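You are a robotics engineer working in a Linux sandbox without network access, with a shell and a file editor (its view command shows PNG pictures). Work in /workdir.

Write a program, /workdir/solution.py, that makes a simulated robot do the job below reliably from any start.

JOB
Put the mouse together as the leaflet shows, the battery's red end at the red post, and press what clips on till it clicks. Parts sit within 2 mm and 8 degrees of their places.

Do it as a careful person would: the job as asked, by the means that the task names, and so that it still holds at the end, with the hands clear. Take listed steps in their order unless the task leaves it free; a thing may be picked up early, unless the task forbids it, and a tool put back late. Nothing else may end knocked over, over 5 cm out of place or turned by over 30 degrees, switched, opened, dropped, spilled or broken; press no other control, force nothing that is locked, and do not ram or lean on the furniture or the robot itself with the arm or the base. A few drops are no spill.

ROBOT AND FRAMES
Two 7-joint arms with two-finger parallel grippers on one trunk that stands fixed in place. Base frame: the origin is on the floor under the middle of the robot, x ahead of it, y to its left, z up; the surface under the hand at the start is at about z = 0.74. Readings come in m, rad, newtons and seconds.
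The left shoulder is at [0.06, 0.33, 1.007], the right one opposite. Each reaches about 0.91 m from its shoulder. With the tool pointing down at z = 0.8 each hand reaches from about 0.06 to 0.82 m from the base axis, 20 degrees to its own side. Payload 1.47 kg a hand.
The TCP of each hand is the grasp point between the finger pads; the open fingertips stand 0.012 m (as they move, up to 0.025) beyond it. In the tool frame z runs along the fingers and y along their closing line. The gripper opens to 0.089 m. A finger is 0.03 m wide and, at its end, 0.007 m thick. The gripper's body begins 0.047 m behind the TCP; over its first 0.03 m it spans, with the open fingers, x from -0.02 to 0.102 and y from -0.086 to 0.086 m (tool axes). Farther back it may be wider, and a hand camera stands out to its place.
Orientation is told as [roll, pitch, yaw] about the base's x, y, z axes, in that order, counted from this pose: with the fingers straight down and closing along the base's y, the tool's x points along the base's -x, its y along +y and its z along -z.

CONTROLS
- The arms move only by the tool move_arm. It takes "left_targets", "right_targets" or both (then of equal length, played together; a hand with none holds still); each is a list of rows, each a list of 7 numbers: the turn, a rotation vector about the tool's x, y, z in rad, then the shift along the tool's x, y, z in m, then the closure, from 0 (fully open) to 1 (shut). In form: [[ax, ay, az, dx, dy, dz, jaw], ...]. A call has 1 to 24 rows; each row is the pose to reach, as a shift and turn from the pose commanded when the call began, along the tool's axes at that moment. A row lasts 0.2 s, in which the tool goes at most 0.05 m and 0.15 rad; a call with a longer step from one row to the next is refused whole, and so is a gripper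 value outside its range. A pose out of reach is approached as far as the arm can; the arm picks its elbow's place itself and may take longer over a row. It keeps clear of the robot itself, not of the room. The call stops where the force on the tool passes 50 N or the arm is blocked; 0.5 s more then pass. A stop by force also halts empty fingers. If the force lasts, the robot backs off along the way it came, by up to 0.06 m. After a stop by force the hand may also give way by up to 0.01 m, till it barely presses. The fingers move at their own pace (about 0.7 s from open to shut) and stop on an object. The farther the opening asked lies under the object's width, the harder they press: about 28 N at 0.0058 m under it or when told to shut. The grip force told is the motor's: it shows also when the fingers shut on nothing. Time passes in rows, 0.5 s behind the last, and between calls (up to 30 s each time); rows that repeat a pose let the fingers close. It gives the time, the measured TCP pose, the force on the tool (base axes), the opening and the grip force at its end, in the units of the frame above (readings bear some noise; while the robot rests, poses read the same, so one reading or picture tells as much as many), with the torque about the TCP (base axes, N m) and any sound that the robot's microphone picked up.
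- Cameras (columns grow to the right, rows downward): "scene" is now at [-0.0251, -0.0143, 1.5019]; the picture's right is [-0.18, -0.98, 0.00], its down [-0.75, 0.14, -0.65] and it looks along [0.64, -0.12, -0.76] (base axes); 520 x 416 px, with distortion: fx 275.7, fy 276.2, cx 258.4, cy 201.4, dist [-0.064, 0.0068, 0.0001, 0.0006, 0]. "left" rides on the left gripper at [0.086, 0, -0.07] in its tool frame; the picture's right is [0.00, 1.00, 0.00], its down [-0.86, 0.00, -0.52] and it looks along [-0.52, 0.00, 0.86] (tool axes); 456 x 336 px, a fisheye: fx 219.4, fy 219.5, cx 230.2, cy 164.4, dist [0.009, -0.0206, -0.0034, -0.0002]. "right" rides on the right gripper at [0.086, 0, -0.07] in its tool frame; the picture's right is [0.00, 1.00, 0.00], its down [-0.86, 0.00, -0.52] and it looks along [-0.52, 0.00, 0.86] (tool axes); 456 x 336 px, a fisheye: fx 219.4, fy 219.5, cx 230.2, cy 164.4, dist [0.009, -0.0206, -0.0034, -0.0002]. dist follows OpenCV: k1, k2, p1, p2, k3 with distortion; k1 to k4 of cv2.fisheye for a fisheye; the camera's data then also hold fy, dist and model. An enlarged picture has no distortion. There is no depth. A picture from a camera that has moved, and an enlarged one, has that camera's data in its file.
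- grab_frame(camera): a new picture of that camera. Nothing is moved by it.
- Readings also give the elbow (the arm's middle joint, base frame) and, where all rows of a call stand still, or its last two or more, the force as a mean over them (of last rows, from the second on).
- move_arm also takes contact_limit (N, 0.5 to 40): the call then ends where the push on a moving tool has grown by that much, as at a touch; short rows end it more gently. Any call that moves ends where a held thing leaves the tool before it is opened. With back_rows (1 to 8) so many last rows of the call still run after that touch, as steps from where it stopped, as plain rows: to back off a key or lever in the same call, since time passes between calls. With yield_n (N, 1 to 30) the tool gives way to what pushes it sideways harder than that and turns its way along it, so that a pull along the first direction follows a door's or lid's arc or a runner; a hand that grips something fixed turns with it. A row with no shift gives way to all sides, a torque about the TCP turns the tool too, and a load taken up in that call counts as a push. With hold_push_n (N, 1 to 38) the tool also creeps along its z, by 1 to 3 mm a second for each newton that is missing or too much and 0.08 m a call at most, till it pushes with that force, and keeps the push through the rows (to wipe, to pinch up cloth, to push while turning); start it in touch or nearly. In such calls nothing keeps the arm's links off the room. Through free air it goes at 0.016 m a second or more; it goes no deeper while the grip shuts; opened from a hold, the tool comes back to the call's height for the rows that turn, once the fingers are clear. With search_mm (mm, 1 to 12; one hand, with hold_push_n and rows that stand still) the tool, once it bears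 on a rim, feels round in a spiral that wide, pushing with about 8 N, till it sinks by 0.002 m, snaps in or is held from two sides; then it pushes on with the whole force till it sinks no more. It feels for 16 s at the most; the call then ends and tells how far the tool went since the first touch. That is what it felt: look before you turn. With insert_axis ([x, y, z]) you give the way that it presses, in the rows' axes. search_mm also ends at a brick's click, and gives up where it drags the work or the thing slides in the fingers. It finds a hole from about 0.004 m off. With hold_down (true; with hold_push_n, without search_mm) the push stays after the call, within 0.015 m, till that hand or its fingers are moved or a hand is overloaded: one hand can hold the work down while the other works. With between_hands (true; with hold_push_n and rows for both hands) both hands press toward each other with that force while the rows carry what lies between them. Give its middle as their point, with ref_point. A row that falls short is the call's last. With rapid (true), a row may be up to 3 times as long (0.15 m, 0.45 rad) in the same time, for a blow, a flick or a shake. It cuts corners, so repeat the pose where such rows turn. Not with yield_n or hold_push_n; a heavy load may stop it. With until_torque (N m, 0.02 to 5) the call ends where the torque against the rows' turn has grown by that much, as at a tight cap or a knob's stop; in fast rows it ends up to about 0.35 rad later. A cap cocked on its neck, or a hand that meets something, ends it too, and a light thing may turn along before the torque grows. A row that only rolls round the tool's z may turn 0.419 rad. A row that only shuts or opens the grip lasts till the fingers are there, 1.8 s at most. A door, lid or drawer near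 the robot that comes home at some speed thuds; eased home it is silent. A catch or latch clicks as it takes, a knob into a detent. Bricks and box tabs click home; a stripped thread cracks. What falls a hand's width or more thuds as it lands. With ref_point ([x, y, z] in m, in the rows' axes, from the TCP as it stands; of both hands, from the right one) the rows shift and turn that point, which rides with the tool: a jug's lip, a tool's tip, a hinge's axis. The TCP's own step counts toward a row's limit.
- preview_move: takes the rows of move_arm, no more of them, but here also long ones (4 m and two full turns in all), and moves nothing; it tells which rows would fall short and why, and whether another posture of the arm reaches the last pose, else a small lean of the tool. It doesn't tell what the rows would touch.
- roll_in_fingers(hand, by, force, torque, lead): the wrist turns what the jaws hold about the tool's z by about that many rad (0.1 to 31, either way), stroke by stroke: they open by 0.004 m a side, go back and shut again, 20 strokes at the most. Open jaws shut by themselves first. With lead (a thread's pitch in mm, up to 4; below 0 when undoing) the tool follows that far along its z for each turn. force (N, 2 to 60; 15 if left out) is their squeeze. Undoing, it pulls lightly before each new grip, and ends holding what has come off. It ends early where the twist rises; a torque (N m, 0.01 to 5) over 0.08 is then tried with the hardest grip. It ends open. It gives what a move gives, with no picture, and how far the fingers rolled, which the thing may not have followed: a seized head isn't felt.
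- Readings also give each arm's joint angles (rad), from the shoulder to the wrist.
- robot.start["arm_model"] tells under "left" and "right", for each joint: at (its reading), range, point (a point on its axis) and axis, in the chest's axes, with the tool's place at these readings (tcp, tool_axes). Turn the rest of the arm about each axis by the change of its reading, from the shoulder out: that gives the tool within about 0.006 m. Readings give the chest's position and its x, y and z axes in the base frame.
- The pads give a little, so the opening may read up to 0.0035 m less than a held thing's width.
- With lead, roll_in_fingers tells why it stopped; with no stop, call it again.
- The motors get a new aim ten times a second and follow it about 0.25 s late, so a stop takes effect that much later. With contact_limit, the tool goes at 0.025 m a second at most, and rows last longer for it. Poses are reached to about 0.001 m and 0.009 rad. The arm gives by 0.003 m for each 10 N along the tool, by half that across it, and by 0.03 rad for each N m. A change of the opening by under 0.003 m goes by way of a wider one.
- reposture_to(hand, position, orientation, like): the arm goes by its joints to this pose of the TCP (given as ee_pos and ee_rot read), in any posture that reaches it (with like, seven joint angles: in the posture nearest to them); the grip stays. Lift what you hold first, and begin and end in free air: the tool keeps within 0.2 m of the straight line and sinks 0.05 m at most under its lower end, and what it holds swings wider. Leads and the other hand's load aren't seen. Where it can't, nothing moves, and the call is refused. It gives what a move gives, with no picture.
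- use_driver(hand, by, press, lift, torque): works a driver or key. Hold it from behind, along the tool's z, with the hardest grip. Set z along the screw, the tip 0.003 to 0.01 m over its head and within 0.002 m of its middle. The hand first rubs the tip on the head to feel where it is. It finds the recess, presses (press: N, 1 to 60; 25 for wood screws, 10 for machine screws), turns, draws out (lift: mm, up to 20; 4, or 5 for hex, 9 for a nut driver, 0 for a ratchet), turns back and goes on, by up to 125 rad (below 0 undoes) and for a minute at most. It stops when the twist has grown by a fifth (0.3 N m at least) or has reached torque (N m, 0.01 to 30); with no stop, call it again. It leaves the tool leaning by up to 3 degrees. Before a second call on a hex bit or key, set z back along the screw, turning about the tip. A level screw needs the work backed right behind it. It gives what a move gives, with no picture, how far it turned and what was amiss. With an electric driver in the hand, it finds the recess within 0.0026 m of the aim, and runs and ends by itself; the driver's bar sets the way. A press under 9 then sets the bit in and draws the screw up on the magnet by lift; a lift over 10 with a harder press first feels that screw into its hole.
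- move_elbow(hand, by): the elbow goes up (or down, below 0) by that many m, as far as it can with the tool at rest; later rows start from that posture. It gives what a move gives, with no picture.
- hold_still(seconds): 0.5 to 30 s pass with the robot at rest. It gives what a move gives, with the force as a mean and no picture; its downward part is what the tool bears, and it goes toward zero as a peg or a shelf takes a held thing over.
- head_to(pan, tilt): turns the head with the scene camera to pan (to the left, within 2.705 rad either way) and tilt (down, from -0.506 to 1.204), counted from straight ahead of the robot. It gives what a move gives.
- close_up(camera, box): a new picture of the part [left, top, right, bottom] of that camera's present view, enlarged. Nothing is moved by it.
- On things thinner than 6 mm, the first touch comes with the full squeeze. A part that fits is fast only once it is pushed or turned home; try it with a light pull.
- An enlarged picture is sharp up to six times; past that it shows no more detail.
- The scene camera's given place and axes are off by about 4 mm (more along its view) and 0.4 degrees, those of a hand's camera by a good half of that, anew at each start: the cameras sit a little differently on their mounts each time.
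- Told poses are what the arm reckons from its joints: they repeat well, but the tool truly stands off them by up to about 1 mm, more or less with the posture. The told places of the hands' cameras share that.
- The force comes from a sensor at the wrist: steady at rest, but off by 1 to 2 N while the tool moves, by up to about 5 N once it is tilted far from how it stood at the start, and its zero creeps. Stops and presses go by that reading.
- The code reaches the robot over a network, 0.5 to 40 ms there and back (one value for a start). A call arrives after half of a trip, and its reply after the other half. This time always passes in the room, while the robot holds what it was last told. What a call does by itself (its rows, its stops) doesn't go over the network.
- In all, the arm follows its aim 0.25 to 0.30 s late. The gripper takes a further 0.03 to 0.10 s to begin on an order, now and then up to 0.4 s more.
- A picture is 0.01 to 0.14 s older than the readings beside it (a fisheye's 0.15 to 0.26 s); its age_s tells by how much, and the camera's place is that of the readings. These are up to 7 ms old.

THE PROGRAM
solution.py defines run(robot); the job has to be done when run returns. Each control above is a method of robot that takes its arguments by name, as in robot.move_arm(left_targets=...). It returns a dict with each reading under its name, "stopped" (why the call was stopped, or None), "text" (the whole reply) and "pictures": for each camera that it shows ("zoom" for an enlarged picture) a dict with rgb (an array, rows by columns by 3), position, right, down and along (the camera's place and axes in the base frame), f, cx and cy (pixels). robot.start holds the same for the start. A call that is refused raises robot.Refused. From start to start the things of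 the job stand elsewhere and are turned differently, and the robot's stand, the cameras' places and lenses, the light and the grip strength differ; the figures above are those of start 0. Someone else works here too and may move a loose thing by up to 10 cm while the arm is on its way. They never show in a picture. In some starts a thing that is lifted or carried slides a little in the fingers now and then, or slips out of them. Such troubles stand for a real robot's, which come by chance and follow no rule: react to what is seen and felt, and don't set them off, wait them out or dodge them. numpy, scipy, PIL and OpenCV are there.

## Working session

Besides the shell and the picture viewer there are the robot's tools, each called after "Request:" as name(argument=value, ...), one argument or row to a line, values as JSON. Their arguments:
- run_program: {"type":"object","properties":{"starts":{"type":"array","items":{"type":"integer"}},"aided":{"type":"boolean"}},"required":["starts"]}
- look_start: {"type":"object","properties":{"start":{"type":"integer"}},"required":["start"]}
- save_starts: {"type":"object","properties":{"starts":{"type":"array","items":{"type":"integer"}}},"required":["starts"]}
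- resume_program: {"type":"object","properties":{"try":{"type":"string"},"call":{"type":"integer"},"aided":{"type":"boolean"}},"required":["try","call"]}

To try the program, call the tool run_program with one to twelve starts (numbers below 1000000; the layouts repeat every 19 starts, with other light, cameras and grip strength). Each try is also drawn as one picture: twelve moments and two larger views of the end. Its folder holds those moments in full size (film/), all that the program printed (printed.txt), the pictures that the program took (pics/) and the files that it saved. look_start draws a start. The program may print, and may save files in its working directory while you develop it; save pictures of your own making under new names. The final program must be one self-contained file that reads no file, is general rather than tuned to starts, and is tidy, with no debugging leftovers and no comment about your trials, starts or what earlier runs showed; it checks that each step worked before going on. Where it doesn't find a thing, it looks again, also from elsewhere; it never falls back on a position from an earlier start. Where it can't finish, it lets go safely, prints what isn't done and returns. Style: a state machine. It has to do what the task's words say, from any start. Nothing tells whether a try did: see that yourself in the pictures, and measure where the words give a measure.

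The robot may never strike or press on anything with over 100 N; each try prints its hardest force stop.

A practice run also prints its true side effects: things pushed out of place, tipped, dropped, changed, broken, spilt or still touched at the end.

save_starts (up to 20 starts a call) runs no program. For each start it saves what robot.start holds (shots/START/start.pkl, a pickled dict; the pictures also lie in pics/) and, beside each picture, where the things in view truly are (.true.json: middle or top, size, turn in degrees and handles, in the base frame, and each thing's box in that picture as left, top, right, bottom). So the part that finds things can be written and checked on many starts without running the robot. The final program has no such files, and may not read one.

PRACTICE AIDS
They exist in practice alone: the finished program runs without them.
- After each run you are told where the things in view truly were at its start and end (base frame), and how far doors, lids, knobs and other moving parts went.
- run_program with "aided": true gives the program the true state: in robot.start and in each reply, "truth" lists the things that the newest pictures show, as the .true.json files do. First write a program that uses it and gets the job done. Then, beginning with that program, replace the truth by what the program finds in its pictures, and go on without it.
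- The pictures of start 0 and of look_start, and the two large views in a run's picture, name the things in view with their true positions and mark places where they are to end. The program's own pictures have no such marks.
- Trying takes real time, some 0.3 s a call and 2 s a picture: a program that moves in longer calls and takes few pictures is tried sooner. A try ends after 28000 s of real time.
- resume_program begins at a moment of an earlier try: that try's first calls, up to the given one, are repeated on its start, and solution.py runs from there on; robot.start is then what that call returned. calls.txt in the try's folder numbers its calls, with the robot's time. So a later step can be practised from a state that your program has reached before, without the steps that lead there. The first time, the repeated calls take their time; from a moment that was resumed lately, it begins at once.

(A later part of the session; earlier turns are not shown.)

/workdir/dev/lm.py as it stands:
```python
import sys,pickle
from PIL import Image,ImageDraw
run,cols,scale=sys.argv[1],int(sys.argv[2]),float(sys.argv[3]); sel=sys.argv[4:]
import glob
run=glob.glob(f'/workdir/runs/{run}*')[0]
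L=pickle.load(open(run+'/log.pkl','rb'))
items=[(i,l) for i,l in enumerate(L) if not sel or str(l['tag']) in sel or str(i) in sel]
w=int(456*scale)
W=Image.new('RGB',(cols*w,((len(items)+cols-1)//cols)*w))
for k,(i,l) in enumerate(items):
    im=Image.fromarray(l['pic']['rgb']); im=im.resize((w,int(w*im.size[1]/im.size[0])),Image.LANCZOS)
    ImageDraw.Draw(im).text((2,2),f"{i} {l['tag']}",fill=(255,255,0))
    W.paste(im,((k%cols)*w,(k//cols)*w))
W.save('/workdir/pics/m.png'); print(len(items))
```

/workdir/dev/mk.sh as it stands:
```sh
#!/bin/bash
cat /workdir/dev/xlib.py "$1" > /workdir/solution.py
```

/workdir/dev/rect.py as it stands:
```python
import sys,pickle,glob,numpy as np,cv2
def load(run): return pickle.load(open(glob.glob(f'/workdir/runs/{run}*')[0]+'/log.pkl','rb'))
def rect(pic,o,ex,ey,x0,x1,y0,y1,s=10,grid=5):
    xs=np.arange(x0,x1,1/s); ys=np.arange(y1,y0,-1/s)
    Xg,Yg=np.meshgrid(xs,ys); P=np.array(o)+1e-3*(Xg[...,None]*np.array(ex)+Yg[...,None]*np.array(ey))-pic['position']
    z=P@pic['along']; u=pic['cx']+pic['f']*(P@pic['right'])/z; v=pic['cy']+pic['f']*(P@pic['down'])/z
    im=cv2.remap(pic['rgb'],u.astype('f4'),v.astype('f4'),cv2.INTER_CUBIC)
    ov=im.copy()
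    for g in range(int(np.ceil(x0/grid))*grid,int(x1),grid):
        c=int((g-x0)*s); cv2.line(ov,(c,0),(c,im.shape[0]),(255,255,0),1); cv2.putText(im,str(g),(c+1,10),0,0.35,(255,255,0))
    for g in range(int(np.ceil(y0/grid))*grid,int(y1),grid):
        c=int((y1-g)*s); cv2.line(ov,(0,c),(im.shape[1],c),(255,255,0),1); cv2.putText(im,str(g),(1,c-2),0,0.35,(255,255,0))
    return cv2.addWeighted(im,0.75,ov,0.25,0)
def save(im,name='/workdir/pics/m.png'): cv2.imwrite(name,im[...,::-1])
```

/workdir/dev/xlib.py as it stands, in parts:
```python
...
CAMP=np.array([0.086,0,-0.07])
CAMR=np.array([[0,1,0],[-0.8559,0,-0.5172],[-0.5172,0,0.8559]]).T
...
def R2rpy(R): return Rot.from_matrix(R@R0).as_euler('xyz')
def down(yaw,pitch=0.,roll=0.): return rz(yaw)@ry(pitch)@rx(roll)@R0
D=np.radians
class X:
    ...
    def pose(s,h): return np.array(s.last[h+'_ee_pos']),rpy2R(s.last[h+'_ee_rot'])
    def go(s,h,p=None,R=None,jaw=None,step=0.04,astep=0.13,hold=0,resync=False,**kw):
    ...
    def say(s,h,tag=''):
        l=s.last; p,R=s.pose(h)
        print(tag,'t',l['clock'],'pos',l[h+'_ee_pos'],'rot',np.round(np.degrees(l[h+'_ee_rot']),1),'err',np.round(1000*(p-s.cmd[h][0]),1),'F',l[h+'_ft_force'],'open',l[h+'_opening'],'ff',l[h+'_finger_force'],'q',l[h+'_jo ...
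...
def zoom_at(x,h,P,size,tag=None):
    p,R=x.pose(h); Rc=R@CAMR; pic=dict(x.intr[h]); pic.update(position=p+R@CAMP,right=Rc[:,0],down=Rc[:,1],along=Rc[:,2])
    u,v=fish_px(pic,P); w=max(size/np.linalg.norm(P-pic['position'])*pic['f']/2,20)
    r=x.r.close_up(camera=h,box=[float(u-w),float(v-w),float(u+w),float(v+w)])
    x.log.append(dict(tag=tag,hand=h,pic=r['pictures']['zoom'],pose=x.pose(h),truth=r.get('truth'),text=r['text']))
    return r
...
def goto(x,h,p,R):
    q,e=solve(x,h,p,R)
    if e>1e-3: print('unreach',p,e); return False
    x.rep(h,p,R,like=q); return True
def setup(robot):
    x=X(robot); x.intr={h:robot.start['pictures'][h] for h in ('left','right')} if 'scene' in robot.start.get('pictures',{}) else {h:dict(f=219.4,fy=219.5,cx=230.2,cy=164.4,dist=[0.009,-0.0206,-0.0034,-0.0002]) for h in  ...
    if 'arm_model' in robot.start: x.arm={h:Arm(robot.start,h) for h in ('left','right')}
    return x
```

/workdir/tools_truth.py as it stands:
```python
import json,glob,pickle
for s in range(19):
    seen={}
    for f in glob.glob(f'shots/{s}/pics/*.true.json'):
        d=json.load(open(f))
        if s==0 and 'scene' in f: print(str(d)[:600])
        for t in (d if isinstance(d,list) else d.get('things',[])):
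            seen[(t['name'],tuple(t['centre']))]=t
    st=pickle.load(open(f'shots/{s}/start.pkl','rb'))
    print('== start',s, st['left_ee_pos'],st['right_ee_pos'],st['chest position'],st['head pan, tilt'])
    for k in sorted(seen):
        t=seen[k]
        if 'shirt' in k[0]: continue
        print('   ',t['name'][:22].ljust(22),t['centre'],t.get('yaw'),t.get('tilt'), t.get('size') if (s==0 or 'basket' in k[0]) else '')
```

View /workdir/pics/m.png

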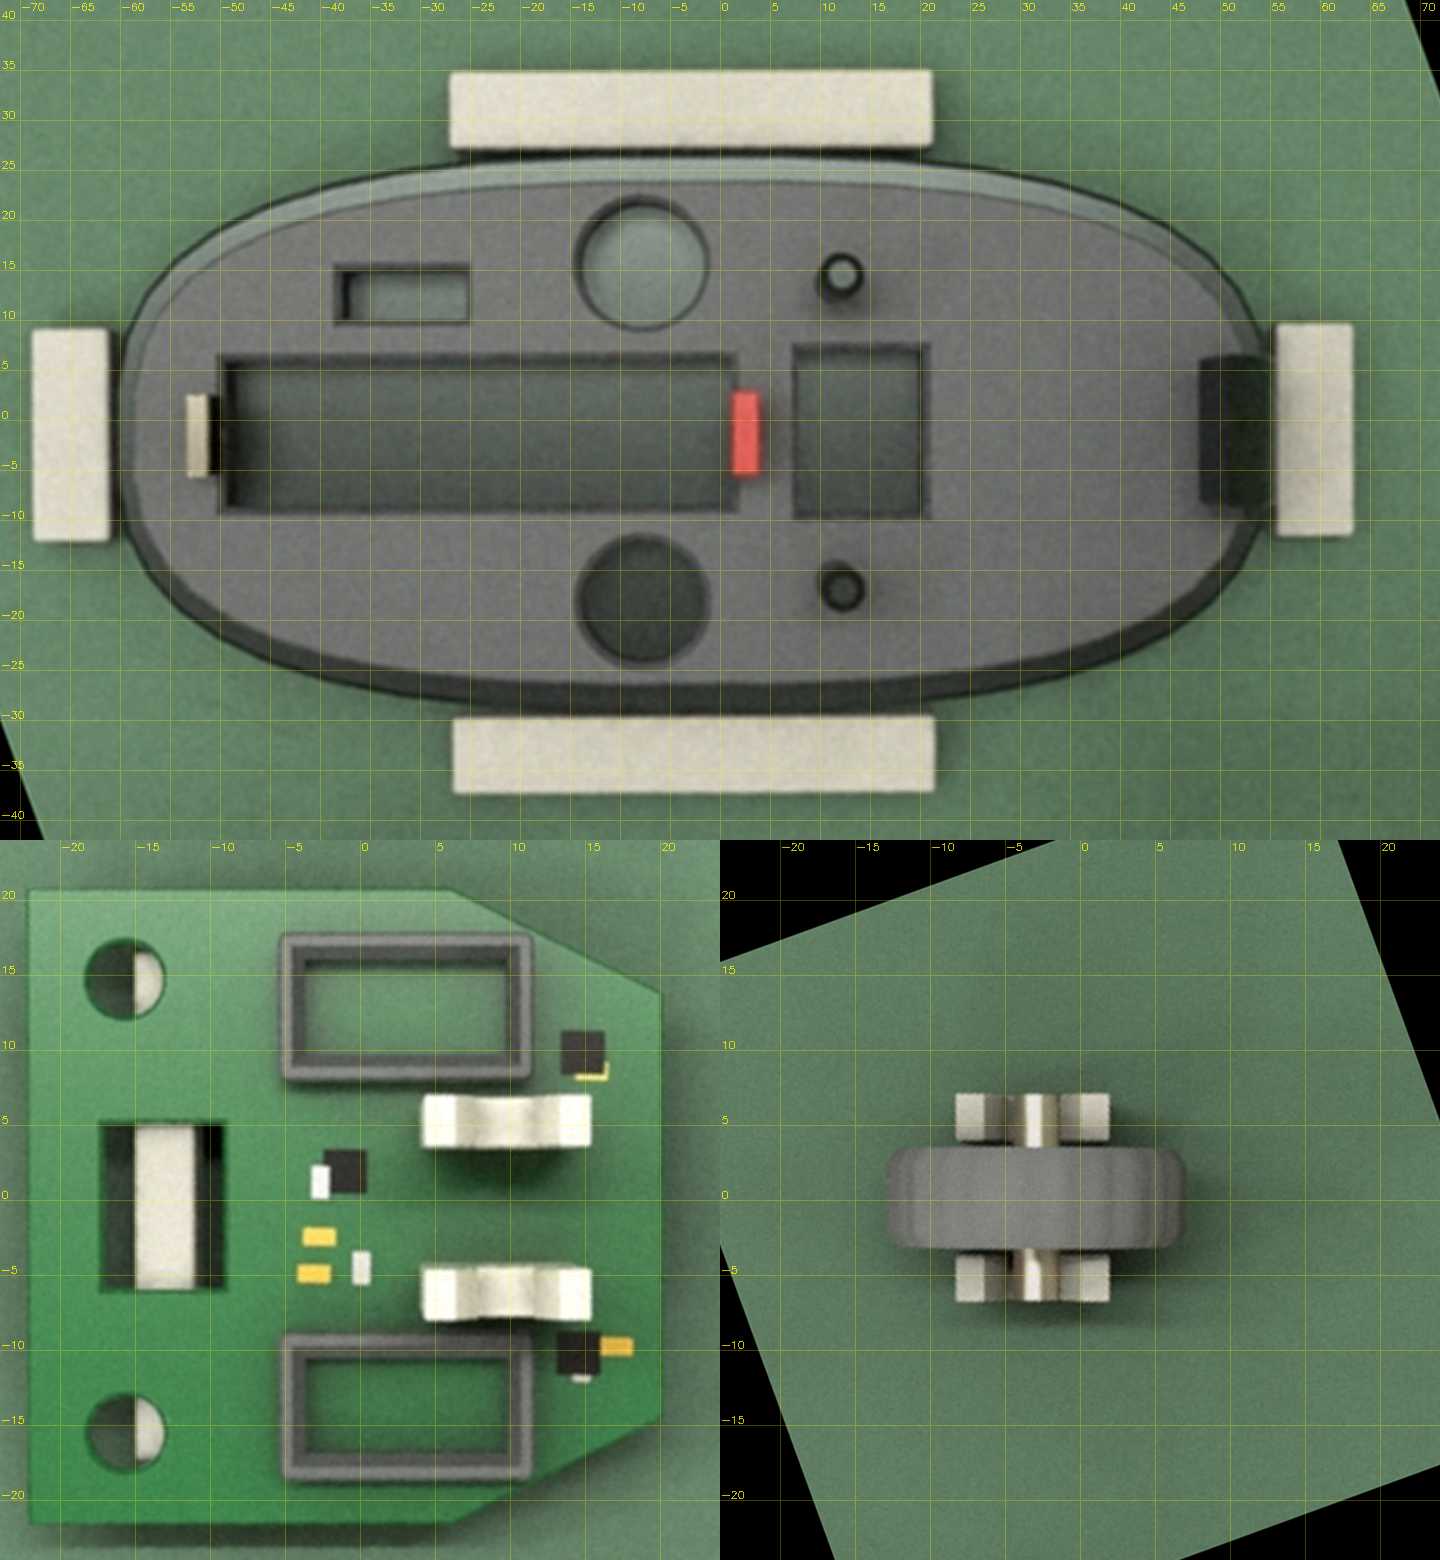

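```bash
cd /workdir
python3 - <<'EOF'
import sys; sys.path.insert(0,'/workdir/dev')
from rect import *
for run,idx in (('004',[0,2,5]),('005',[0,1,2,20,44]),('006',[0,12])):
    L=load(run)
    for i in idx:
        p=L[i]['pic']; print(run,i,L[i]['text'],p['f'],p['cx'],p['cy'],p['along'],p['rgb'].shape,p['rgb'].dtype, L[i]['pose'][1].T@(p['position']-L[i]['pose'][0]))
import pickle
from scipy.spatial.transform import Rotation as Rot
for s in range(0,19,3):
    st=pickle.load(open(f'/workdir/shots/{s}/start.pkl','rb'))
    for h in ('left','right'):
        p=st['pictures'][h]; R=Rot.from_euler('xyz',st[h+'_ee_rot']).as_matrix()@np.diag([-1,1,-1.])
        print(s,h,np.round(R.T@(p['position']-st[h+'_ee_pos']),4),np.round(R.T@p['along'],4),np.round(R.T@p['right'],4),p['cx'],p['cy'],p['dist'])
EOF
cat > dev/e5.py <<'EOF'
def run(robot):
    x=setup(robot)
    x.go('right',[0.40,-0.45,1.0])
    goto(x,'left',np.array([0.45,0.25,1.05]),down(D(-90),D(-59)))
    for yaw,jaw in ((0,0.0),(0,0.85),(90,0.85),(-90,0.0)):
        goto(x,'right',np.array([0.45,-0.1,0.96]),down(D(yaw)))
        x.go('right',jaw=jaw,hold=3); x.say('right')
        zoom_at(x,'left',np.array([0.45,-0.1,1.06]),0.30,'hand')
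        if yaw in (0,90): zoom_at(x,'left',np.array([0.45,-0.1,0.98]),0.12,'hand')
    for jaw in (0,0.1,0.2,0.3,0.4,0.5,0.6,0.7,0.8,0.9,0.95,0.7,0.4):
        x.go('right',jaw=jaw,hold=3); print(jaw,x.last['right_opening'],x.last['clock'])
        if jaw in (0,0.4,0.8):
            r=robot.close_up(camera='right',box=[110,140,350,336]); x.log.append(dict(tag='own',hand='right',pic=r['pictures']['zoom'],pose=x.pose('right'),open=x.last['right_opening']))
    x.save()
EOF
dev/mk.sh dev/e5.py
```

```text
Traceback (most recent call last):
  File "<stdin>", line 4, in <module>
  File "/workdir/dev/rect.py", line 2, in load
    def load(run): return pickle.load(open(glob.glob(f'/workdir/runs/{run}*')[0]+'/log.pkl','rb'))
                                      ~~~~^^^^^^^^^^^^^^^^^^^^^^^^^^^^^^^^^^^^^^^^^^^^^^^^^^^^^^^
FileNotFoundError: [Errno 2] No such file or directory: '/workdir/runs/004_start0/log.pkl'
```

Request:
run_program(
  starts=[0],
  aided=true,
)

```text
start 0: the program ran to its end; ended at 47 s after 34 calls; force stops 0; side effects: none; picture: runs/007_start0/film.png
truly, at the start (base frame, m): blue receiver middle [0.618, 0.169, 0.759], turned -79.0 degrees; brass weight middle [0.776, 0.12, 0.759], turned 107.0 degrees; brass weight middle [0.683, 0.186, 0.759], turned 17.0 degrees; yellow lens middle [0.464, -0.149, 0.747], turned -3.0 degrees; mouse circuit board middle [0.572, 0.032, 0.767], turned -90.0 degrees; grey scroll wheel middle [0.732, -0.223, 0.764], turned -90.0 degrees; mouse battery middle [0.735, 0.197, 0.758], turned -128.0 degrees; white speed button middle [0.677, -0.262, 0.763], turned 165.0 degrees; pink button cover middle [0.553, -0.232, 0.761], turned 109.0 degrees; grey button cover middle [0.583, -0.065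, 0.761], turned 161.0 degrees; pink palm shell middle [0.565, -0.339, 0.768], turned -156.0 degrees; blue t-shirt middle [0.569, 0.364, 0.773], its own corners (two of the hem, then the upper outer ends) [[0.689, 0.327, 0.746], [0.576, 0.426, 0.746], [0.557, 0.4, 0.745], [0.613, 0.289, 0.745]], the middle of its top edge [0.505, 0.388, 0.749], 20% lying open; green t-shirt middle [0.57, -0.572, 0.773], its own corners (two of the hem, then the upper outer ends) [[0.689, -0.609, 0.746], [0.577, -0.51, 0.746], [0.557, -0.536, 0.745], [0.613, -0.647, 0.745]], the middle of its top edge [0.505, -0.548, 0.749], 20% lying open; cream basket middle [0.582, 0.37, 0.77], turned -90.0 degrees; green project board middle [0.637, -0.098, 0.753], turned -90.0 degrees; yellow basket middle [0.582, -0.566, 0.77], turned -90.0 degrees
truly, at the end (base frame, m): blue receiver middle [0.618, 0.169, 0.759], turned -79.0 degrees; brass weight middle [0.776, 0.12, 0.759], turned 107.0 degrees; brass weight middle [0.683, 0.186, 0.759], turned 17.0 degrees; yellow lens middle [0.464, -0.149, 0.747], turned -3.0 degrees; mouse circuit board middle [0.572, 0.032, 0.767], turned -90.0 degrees; grey scroll wheel middle [0.732, -0.223, 0.764], turned -90.0 degrees; mouse battery middle [0.735, 0.197, 0.758], turned -128.0 degrees; red microswitch middle [0.802, -0.06, 0.745], turned 180.0 degrees; red microswitch middle [0.683, 0.06, 0.756], turned -160.0 degrees; white speed button middle [0.677, -0.262, 0.763], turned 165.0 degrees; pink button cover middle [0.553, -0.232, 0.761], turned 109.0 degrees; grey button cover middle [0.583, -0.065, 0.761], turned 161.0 degrees; pink palm shell middle [0.565, -0.339, 0.768], turned -156.0 degrees; green project board middle [0.637, -0.098, 0.753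], turned -90.0 degrees; black mouse base middle [0.667, -0.098, 0.761], turned -90.0 degrees; blue t-shirt middle [0.569, 0.364, 0.773], its own corners (two of the hem, then the upper outer ends) [[0.689, 0.327, 0.746], [0.576, 0.426, 0.746], [0.557, 0.4, 0.745], [0.613, 0.289, 0.745]], the middle of its top edge [0.505, 0.388, 0.749], 20% lying open
 t 10.7 pos [0.4501, -0.1001, 0.9596] rot [ 0.  -0.1  0. ] err [ 0.1 -0.1 -0.4] F [0.0, 0.0, -0.2] open 0.0887 ff 0.1 q [0.557, -0.047, -0.024, 2.117, -0.002, 1.07, -2.608] {}
 t 13.4 pos [0.4501, -0.1001, 0.9597] rot [ 0.  -0.1  0. ] err [ 0.1 -0.1 -0.3] F [0.0, -0.3, 0.0] open 0.0133 ff 0.1 q [0.557, -0.047, -0.024, 2.117, -0.002, 1.07, -2.608] {}
 t 20.8 pos [0.4501, -0.1, 0.9599] rot [-0.3 -0.1 90.1] err [ 0.1  0.  -0.1] F [0.1, 0.0, -0.2] open 0.0133 ff 0.0 q [0.415, -0.051, 0.115, 2.121, 0.007, 1.066, 2.096] {}
 t 27.0 pos [0.4501, -0.0999, 0.9601] rot [  0.    0.2 -89.8] err [0.1 0.1 0.1] F [0.2, 0.1, -0.2] open 0.0883 ff 0.0 q [0.454, -0.047, 0.077, 2.115, 0.007, 1.072, -1.047] {}
0 0.0883 28.3
0.1 0.0803 29.9
0.2 0.0713 31.4
0.3 0.0623 32.9
0.4 0.0533 34.4
0.5 0.0443 36.0
0.6 0.0353 37.5
0.7 0.0264 39.0
0.8 0.0177 40.5
0.9 0.0087 42.1
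0.95 0.004 43.8
0.7 0.0273 45.5
0.4 0.0533 47.2
```

```bash
cd /workdir; python3 dev/lm.py 007 4 0.85 0 1 2 3 4 5 6 7 8
```

```text
9
```

View /workdir/pics/m.png

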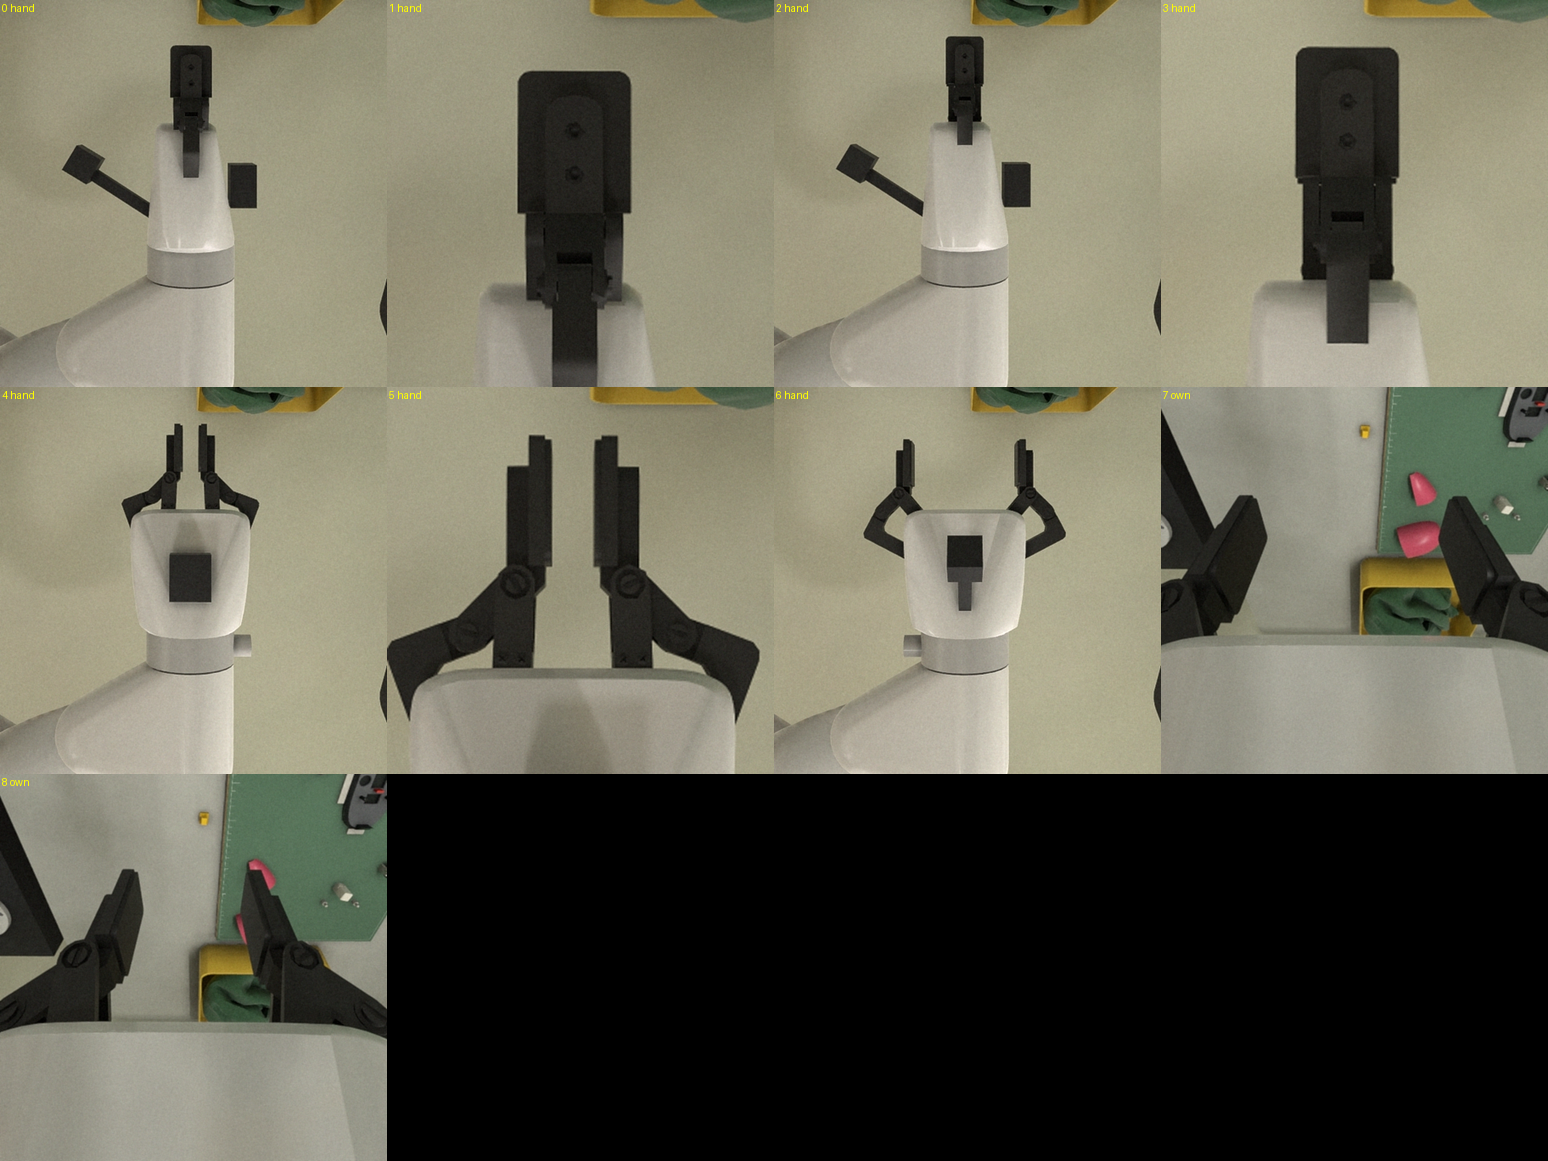

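```bash
cd /workdir; python3 - <<'EOF'
import sys; sys.path.insert(0,'/workdir/dev')
from rect import *
for run,idx in (('005',[0,1,2,20,44]),('006',[0,12]),('007',[7])):
    L=load(run)
    for i in idx:
        p=L[i]['pic']; R=L[i]['pose'][1]; print(run,i,L[i].get('text','')[:5],p['f'],p['cx'],p['cy'],np.round(R.T@p['along'],4),np.round(R.T@p['right'],4),p['rgb'].shape, np.round(R.T@(p['position']-L[i]['pose'][0]),4))
import pickle
from scipy.spatial.transform import Rotation as Rot
for s in range(0,19,6):
    st=pickle.load(open(f'/workdir/shots/{s}/start.pkl','rb'))
    for h in ('left','right'):
        p=st['pictures'][h]; R=Rot.from_euler('xyz',st[h+'_ee_rot']).as_matrix()@np.diag([-1,1,-1.])
        print(s,h,np.round(R.T@(p['position']-st[h+'_ee_pos']),4),np.round(R.T@p['along'],4),np.round(R.T@p['right'],4),p['cx'],p['cy'],p['dist'])
L=load('007')
o=[0.45,-0.1,0.9597]
a=rect(L[2]['pic'],o,[-1,0,0],[0,0,-1],-130,130,-230,40,2.5,10)
b=rect(L[6]['pic'],o,[-1,0,0],[0,0,-1],-110,110,-230,40,2.5,10)
c=rect(L[5]['pic'],o,[-1,0,0],[0,0,-1],-60,60,-60,30,10,5)
top=np.hstack([a,b]); save(np.vstack([top,c[:, :top.shape[1]]]))
EOF
```

```text
005 0 2.40  526.1 226.5 228.9 [-0.5179 -0.0009  0.8555] [9.0000e-04 1.0001e+00 1.6000e-03] (456, 456, 3) [ 0.0857  0.0005 -0.0711]
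005 1 5.13  1124.8 381.3 286.7 [-5.179e-01 -8.000e-04  8.555e-01] [0.001  1.     0.0016] (456, 456, 3) [ 0.0857  0.0004 -0.071 ]
005 2 5.13  1126.5 70.1 172.9 [-5.179e-01 -7.000e-04  8.554e-01] [0.0012 1.     0.0015] (456, 456, 3) [ 0.0857  0.0004 -0.071 ]
005 20 7.75  1701.1 222.2 224.7 [-5.164e-01 -8.000e-04  8.564e-01] [5.0000e-04 1.0001e+00 1.2000e-03] (456, 456, 3) [ 0.0857  0.0005 -0.0714]
005 44 7.75  1701.1 226.8 226.8 [-0.5171 -0.0013  0.856 ] [-3.0e-04  1.0e+00  1.3e-03] (456, 456, 3) [ 0.0857  0.0004 -0.0717]
006 0 7.75  1701.1 231.4 225.3 [-5.183e-01 -4.000e-04  8.552e-01] [5.e-04 1.e+00 7.e-04] (456, 456, 3) [ 0.0862  0.0006 -0.0694]
006 12 7.75  1701.1 223.2 229.4 [-5.182e-01  5.000e-04  8.553e-01] [1.2e-03 1.0e+00 2.0e-04] (456, 456, 3) [ 0.0862  0.0005 -0.0691]
007 7  274.9 228.3 81.8 [-5.176e-01  4.000e-04  8.555e-01] [1.2e-03 1.0e+00 3.0e-04] (456, 456, 3) [ 0.0853 -0.0005 -0.0712]
0 left [ 0.0844 -0.0007 -0.0701] [-5.172e-01  8.000e-04  8.559e-01] [ 5.e-04  1.e+00 -5.e-04] 230.2 164.4 [ 0.009  -0.0206 -0.0034 -0.0002]
0 right [ 0.0863 -0.0005 -0.0712] [-0.517   0.0016  0.856 ] [ 0.0014  1.     -0.0011] 230.2 164.4 [ 0.009  -0.0206 -0.0034 -0.0002]
6 left [ 0.0847  0.0001 -0.0697] [-5.187e-01 -7.000e-04  8.550e-01] [-6.e-04  1.e+00  4.e-04] 230.2 164.4 [ 0.009  -0.0206 -0.0034 -0.0002]
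6 right [ 0.0855 -0.0006 -0.0712] [-0.5177 -0.0012  0.8556] [-1.5e-03  1.0e+00  6.0e-04] 230.2 164.4 [ 0.009  -0.0206 -0.0034 -0.0002]
12 left [ 0.0863  0.0008 -0.0695] [-5.173e-01  3.000e-04  8.559e-01] [-7.e-04  1.e+00 -8.e-04] 230.2 164.4 [ 0.009  -0.0206 -0.0034 -0.0002]
12 right [ 0.0853 -0.0001 -0.0708] [-5.176e-01 -5.000e-04  8.556e-01] [-1.e-04  1.e+00  6.e-04] 230.2 164.4 [ 0.009  -0.0206 -0.0034 -0.0002]
18 left [ 0.085  -0.0002 -0.07  ] [-0.5144 -0.0019  0.8575] [-0.0017  1.      0.0011] 230.2 164.4 [ 0.009  -0.0206 -0.0034 -0.0002]
18 right [ 0.0858 -0.0006 -0.0707] [-0.5152 -0.002   0.857 ] [-0.0023  1.      0.001 ] 230.2 164.4 [ 0.009  -0.0206 -0.0034 -0.0002]
```

View /workdir/pics/m.png

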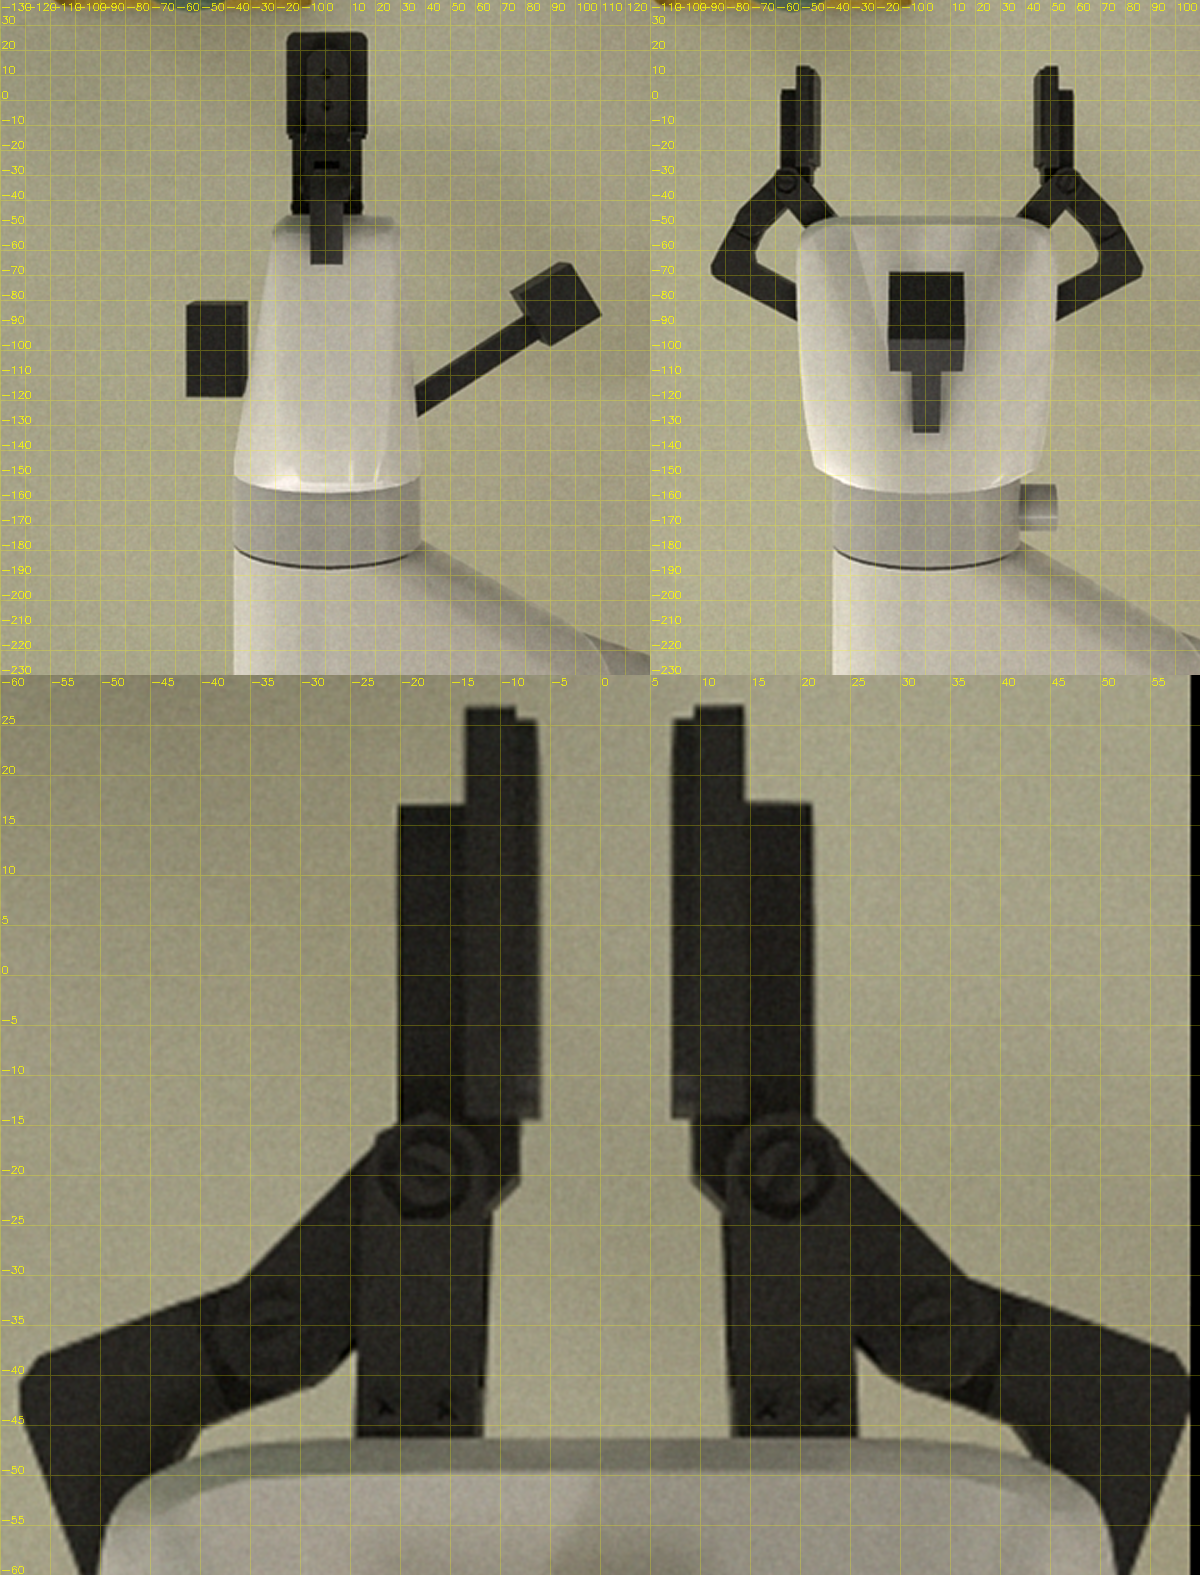

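```bash
cd /workdir; python3 - <<'EOF'
import sys; sys.path.insert(0,'/workdir/dev')
from rect import *
np.set_printoptions(suppress=True,linewidth=200,precision=2)
from scipy.spatial.transform import Rotation as Rot
exec(open('/workdir/dev/xlib.py').read())
for run in ('005','006'):
    L=[l for l in load(run)]
    A=[];b=[];seen=set();rows=[]
    for l in L:
        p=l['pic']; k=tuple(np.round(l['pose'][0],3))
        if k in seen: continue
        seen.add(k)
        Rc=Rot.from_matrix(np.array([p['right'],p['down'],p['along']]).T).as_matrix(); R=Rc@Rot.from_matrix(CAMR).as_matrix().T
        d=(p['position']-l['pose'][0]-R@CAMP)*1000
        dr=Rot.from_matrix(R@l['pose'][1].T).as_rotvec()*1000
        A.append(np.hstack([R,np.eye(3)])); b.append(d); rows.append((l['pose'][0],d,dr,np.degrees(R2rpy(R))))
    sol=np.linalg.lstsq(np.vstack(A),np.concatenate(b),rcond=None)[0]; print(sol, np.std(np.vstack(A)@sol-np.concatenate(b)))
    for r in rows[:22]: print(r[0],r[1],r[2],np.round(r[3]))
EOF
```

```text
[-0.33  0.06 -0.29 -0.38 -0.47  0.96] 0.16942326861684448
[ 0.63 -0.11  0.84] [-0.68 -0.72  0.86] [0.59 1.08 1.56] [   0.   31. -160.]
[ 0.67 -0.1   0.85] [-0.7  -0.64  1.14] [-0.56 -0.17  1.1 ] [   0.   -0. -180.]
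[ 0.67 -0.1   0.85] [-0.38 -0.11  1.56] [0.39 0.57 1.09] [ 0.  0. 90.]
[ 0.67 -0.09  0.85] [-0.41 -0.7   1.1 ] [2.   0.36 1.1 ] [  0.  -0. -90.]
[ 0.66 -0.1   0.85] [-0.22 -0.22  1.2 ] [1.33 0.83 1.84] [ 0. -0. -0.]
[0.54 0.02 0.84] [-0.86 -0.73  1.35] [ 1.06 -0.51  0.96] [   0.   31. -160.]
[0.59 0.03 0.85] [-0.69 -0.53  1.08] [-0.13  0.37  1.77] [  0. -10. 180.]
[0.57 0.02 0.85] [-0.77 -0.15  1.34] [ 1.33 -0.76  1.52] [ 0.  0. 90.]
[0.57 0.04 0.85] [-0.35 -0.77  1.28] [1.06 0.1  0.62] [  0.  -0. -90.]
[0.54 0.04 0.84] [-0.2  -0.23  1.19] [-0.2   0.5   1.09] [ -0. -20. -10.]
[ 0.7  -0.24  0.84] [-0.69 -0.79  1.  ] [ 1.08 -0.6   1.05] [  -0.   31. -160.]
[ 0.73 -0.23  0.85] [-0.27 -0.32  1.49] [ 1.09 -0.91 -0.37] [ 0. -0. 90.]
[ 0.73 -0.22  0.85] [-0.66 -0.71  1.31] [-0.09  0.29  0.78] [  0.  -0. -90.]
[ 0.7  -0.22  0.84] [-0.01 -0.35  1.38] [0.5  0.53 0.7 ] [ -0. -20. -10.]
[ 0.52 -0.24  0.84] [-0.57 -0.42  1.07] [ 0.79 -0.76  1.96] [  -0.   31. -160.]
[ 0.57 -0.23  0.84] [-0.6  -0.77  1.43] [0.4  0.78 1.03] [  0. -10. 180.]
[ 0.55 -0.24  0.85] [-0.2  -0.13  1.34] [-0.83  0.61  1.01] [ 0.  0. 90.]
[ 0.55 -0.23  0.85] [-0.24 -0.79  1.01] [0.75 0.49 1.25] [ -0.  -0. -90.]
[ 0.52 -0.23  0.84] [ 0.1  -0.57  1.48] [0.88 0.4  1.28] [  0. -20. -10.]
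[ 0.55 -0.08  0.84] [-1.12 -0.66  1.15] [-0.4   0.42  0.69] [  -0.   31. -160.]
[ 0.6  -0.07  0.84] [-0.45 -0.46  1.51] [0.79 0.61 0.64] [ -0. -10. 180.]
[ 0.58 -0.07  0.85] [-0.43 -0.19  1.29] [ 0.75 -0.03  0.82] [ 0.  0. 90.]
[-0.33  0.08 -0.28  0.85 -0.7  -0.47] 0.12290830142757149
[0.58 0.17 0.82] [ 0.22 -0.65 -0.42] [0.61 1.2  0.78] [ -0.  31. 170.]
[0.62 0.17 0.83] [ 0.64 -0.48 -0.17] [0.37 0.58 0.69] [-0. -0. 90.]
[0.62 0.18 0.83] [ 1.02 -1.01 -0.05] [1.01 0.03 0.52] [ -0. -10. -90.]
[0.59 0.17 0.83] [ 1.13 -0.66  0.19] [0.34 0.23 1.06] [  0. -20. -10.]
[0.65 0.19 0.82] [ 0.58 -0.75 -0.37] [0.64 0.59 1.2 ] [  0.  31. 170.]
[0.68 0.18 0.83] [ 1.03 -0.6  -0.33] [1.31 0.48 1.28] [ 0. -0. 90.]
[0.68 0.2  0.83] [ 0.9  -0.94  0.03] [ 0.22 -0.51  2.49] [ -0. -10. -90.]
[0.66 0.19 0.83] [ 0.99 -0.64 -0.12] [0.24 0.35 0.56] [  0. -20. -10.]
[0.7  0.2  0.82] [ 0.3  -0.7  -0.57] [1.29 0.51 1.86] [  0.  31. 170.]
[0.73 0.2  0.83] [ 0.57 -0.28 -0.05] [-0.25  0.76  1.3 ] [-0. -0. 90.]
[0.74 0.21 0.83] [ 0.87 -1.2  -0.15] [ 1.14 -0.58  1.02] [ -0. -10. -90.]
[0.71 0.2  0.83] [ 0.88 -0.52 -0.13] [1.   0.54 1.12] [  0. -20. -10.]
[0.65 0.07 0.82] [ 0.39 -0.7  -0.58] [-0.22  1.28  1.11] [ -0.  31. 170.]
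[0.68 0.06 0.83] [ 0.64 -0.44 -0.17] [0.03 0.05 1.11] [ 0.  0. 90.]
[0.68 0.07 0.83] [ 1.05 -0.98 -0.2 ] [1.57 1.18 1.06] [  0. -10. -90.]
[0.66 0.06 0.83] [ 1.1  -0.74 -0.25] [1.57 0.54 1.2 ] [ -0. -20. -10.]
[0.69 0.11 0.82] [ 0.79 -0.62 -0.46] [ 0.61 -1.19  2.63] [  0.  31. 170.]
[0.73 0.1  0.83] [ 0.84 -0.26  0.  ] [1.67 0.34 1.07] [ 0.  0. 90.]
[0.73 0.11 0.83] [ 0.93 -0.86 -0.31] [-0.29 -0.41  1.84] [ -0. -10. -90.]
[0.7  0.1  0.83] [ 1.1  -0.69 -0.14] [ 0.09 -0.51  1.24] [  0. -20. -10.]
[0.45 0.13 0.98] [ 0.91 -0.52  0.07] [2.28 0.7  1.04] [  0. -59. -90.]
[0.45 0.13 0.98] [ 0.91 -0.62  0.07] [2.28 0.7  1.04] [  0. -59. -90.]
```

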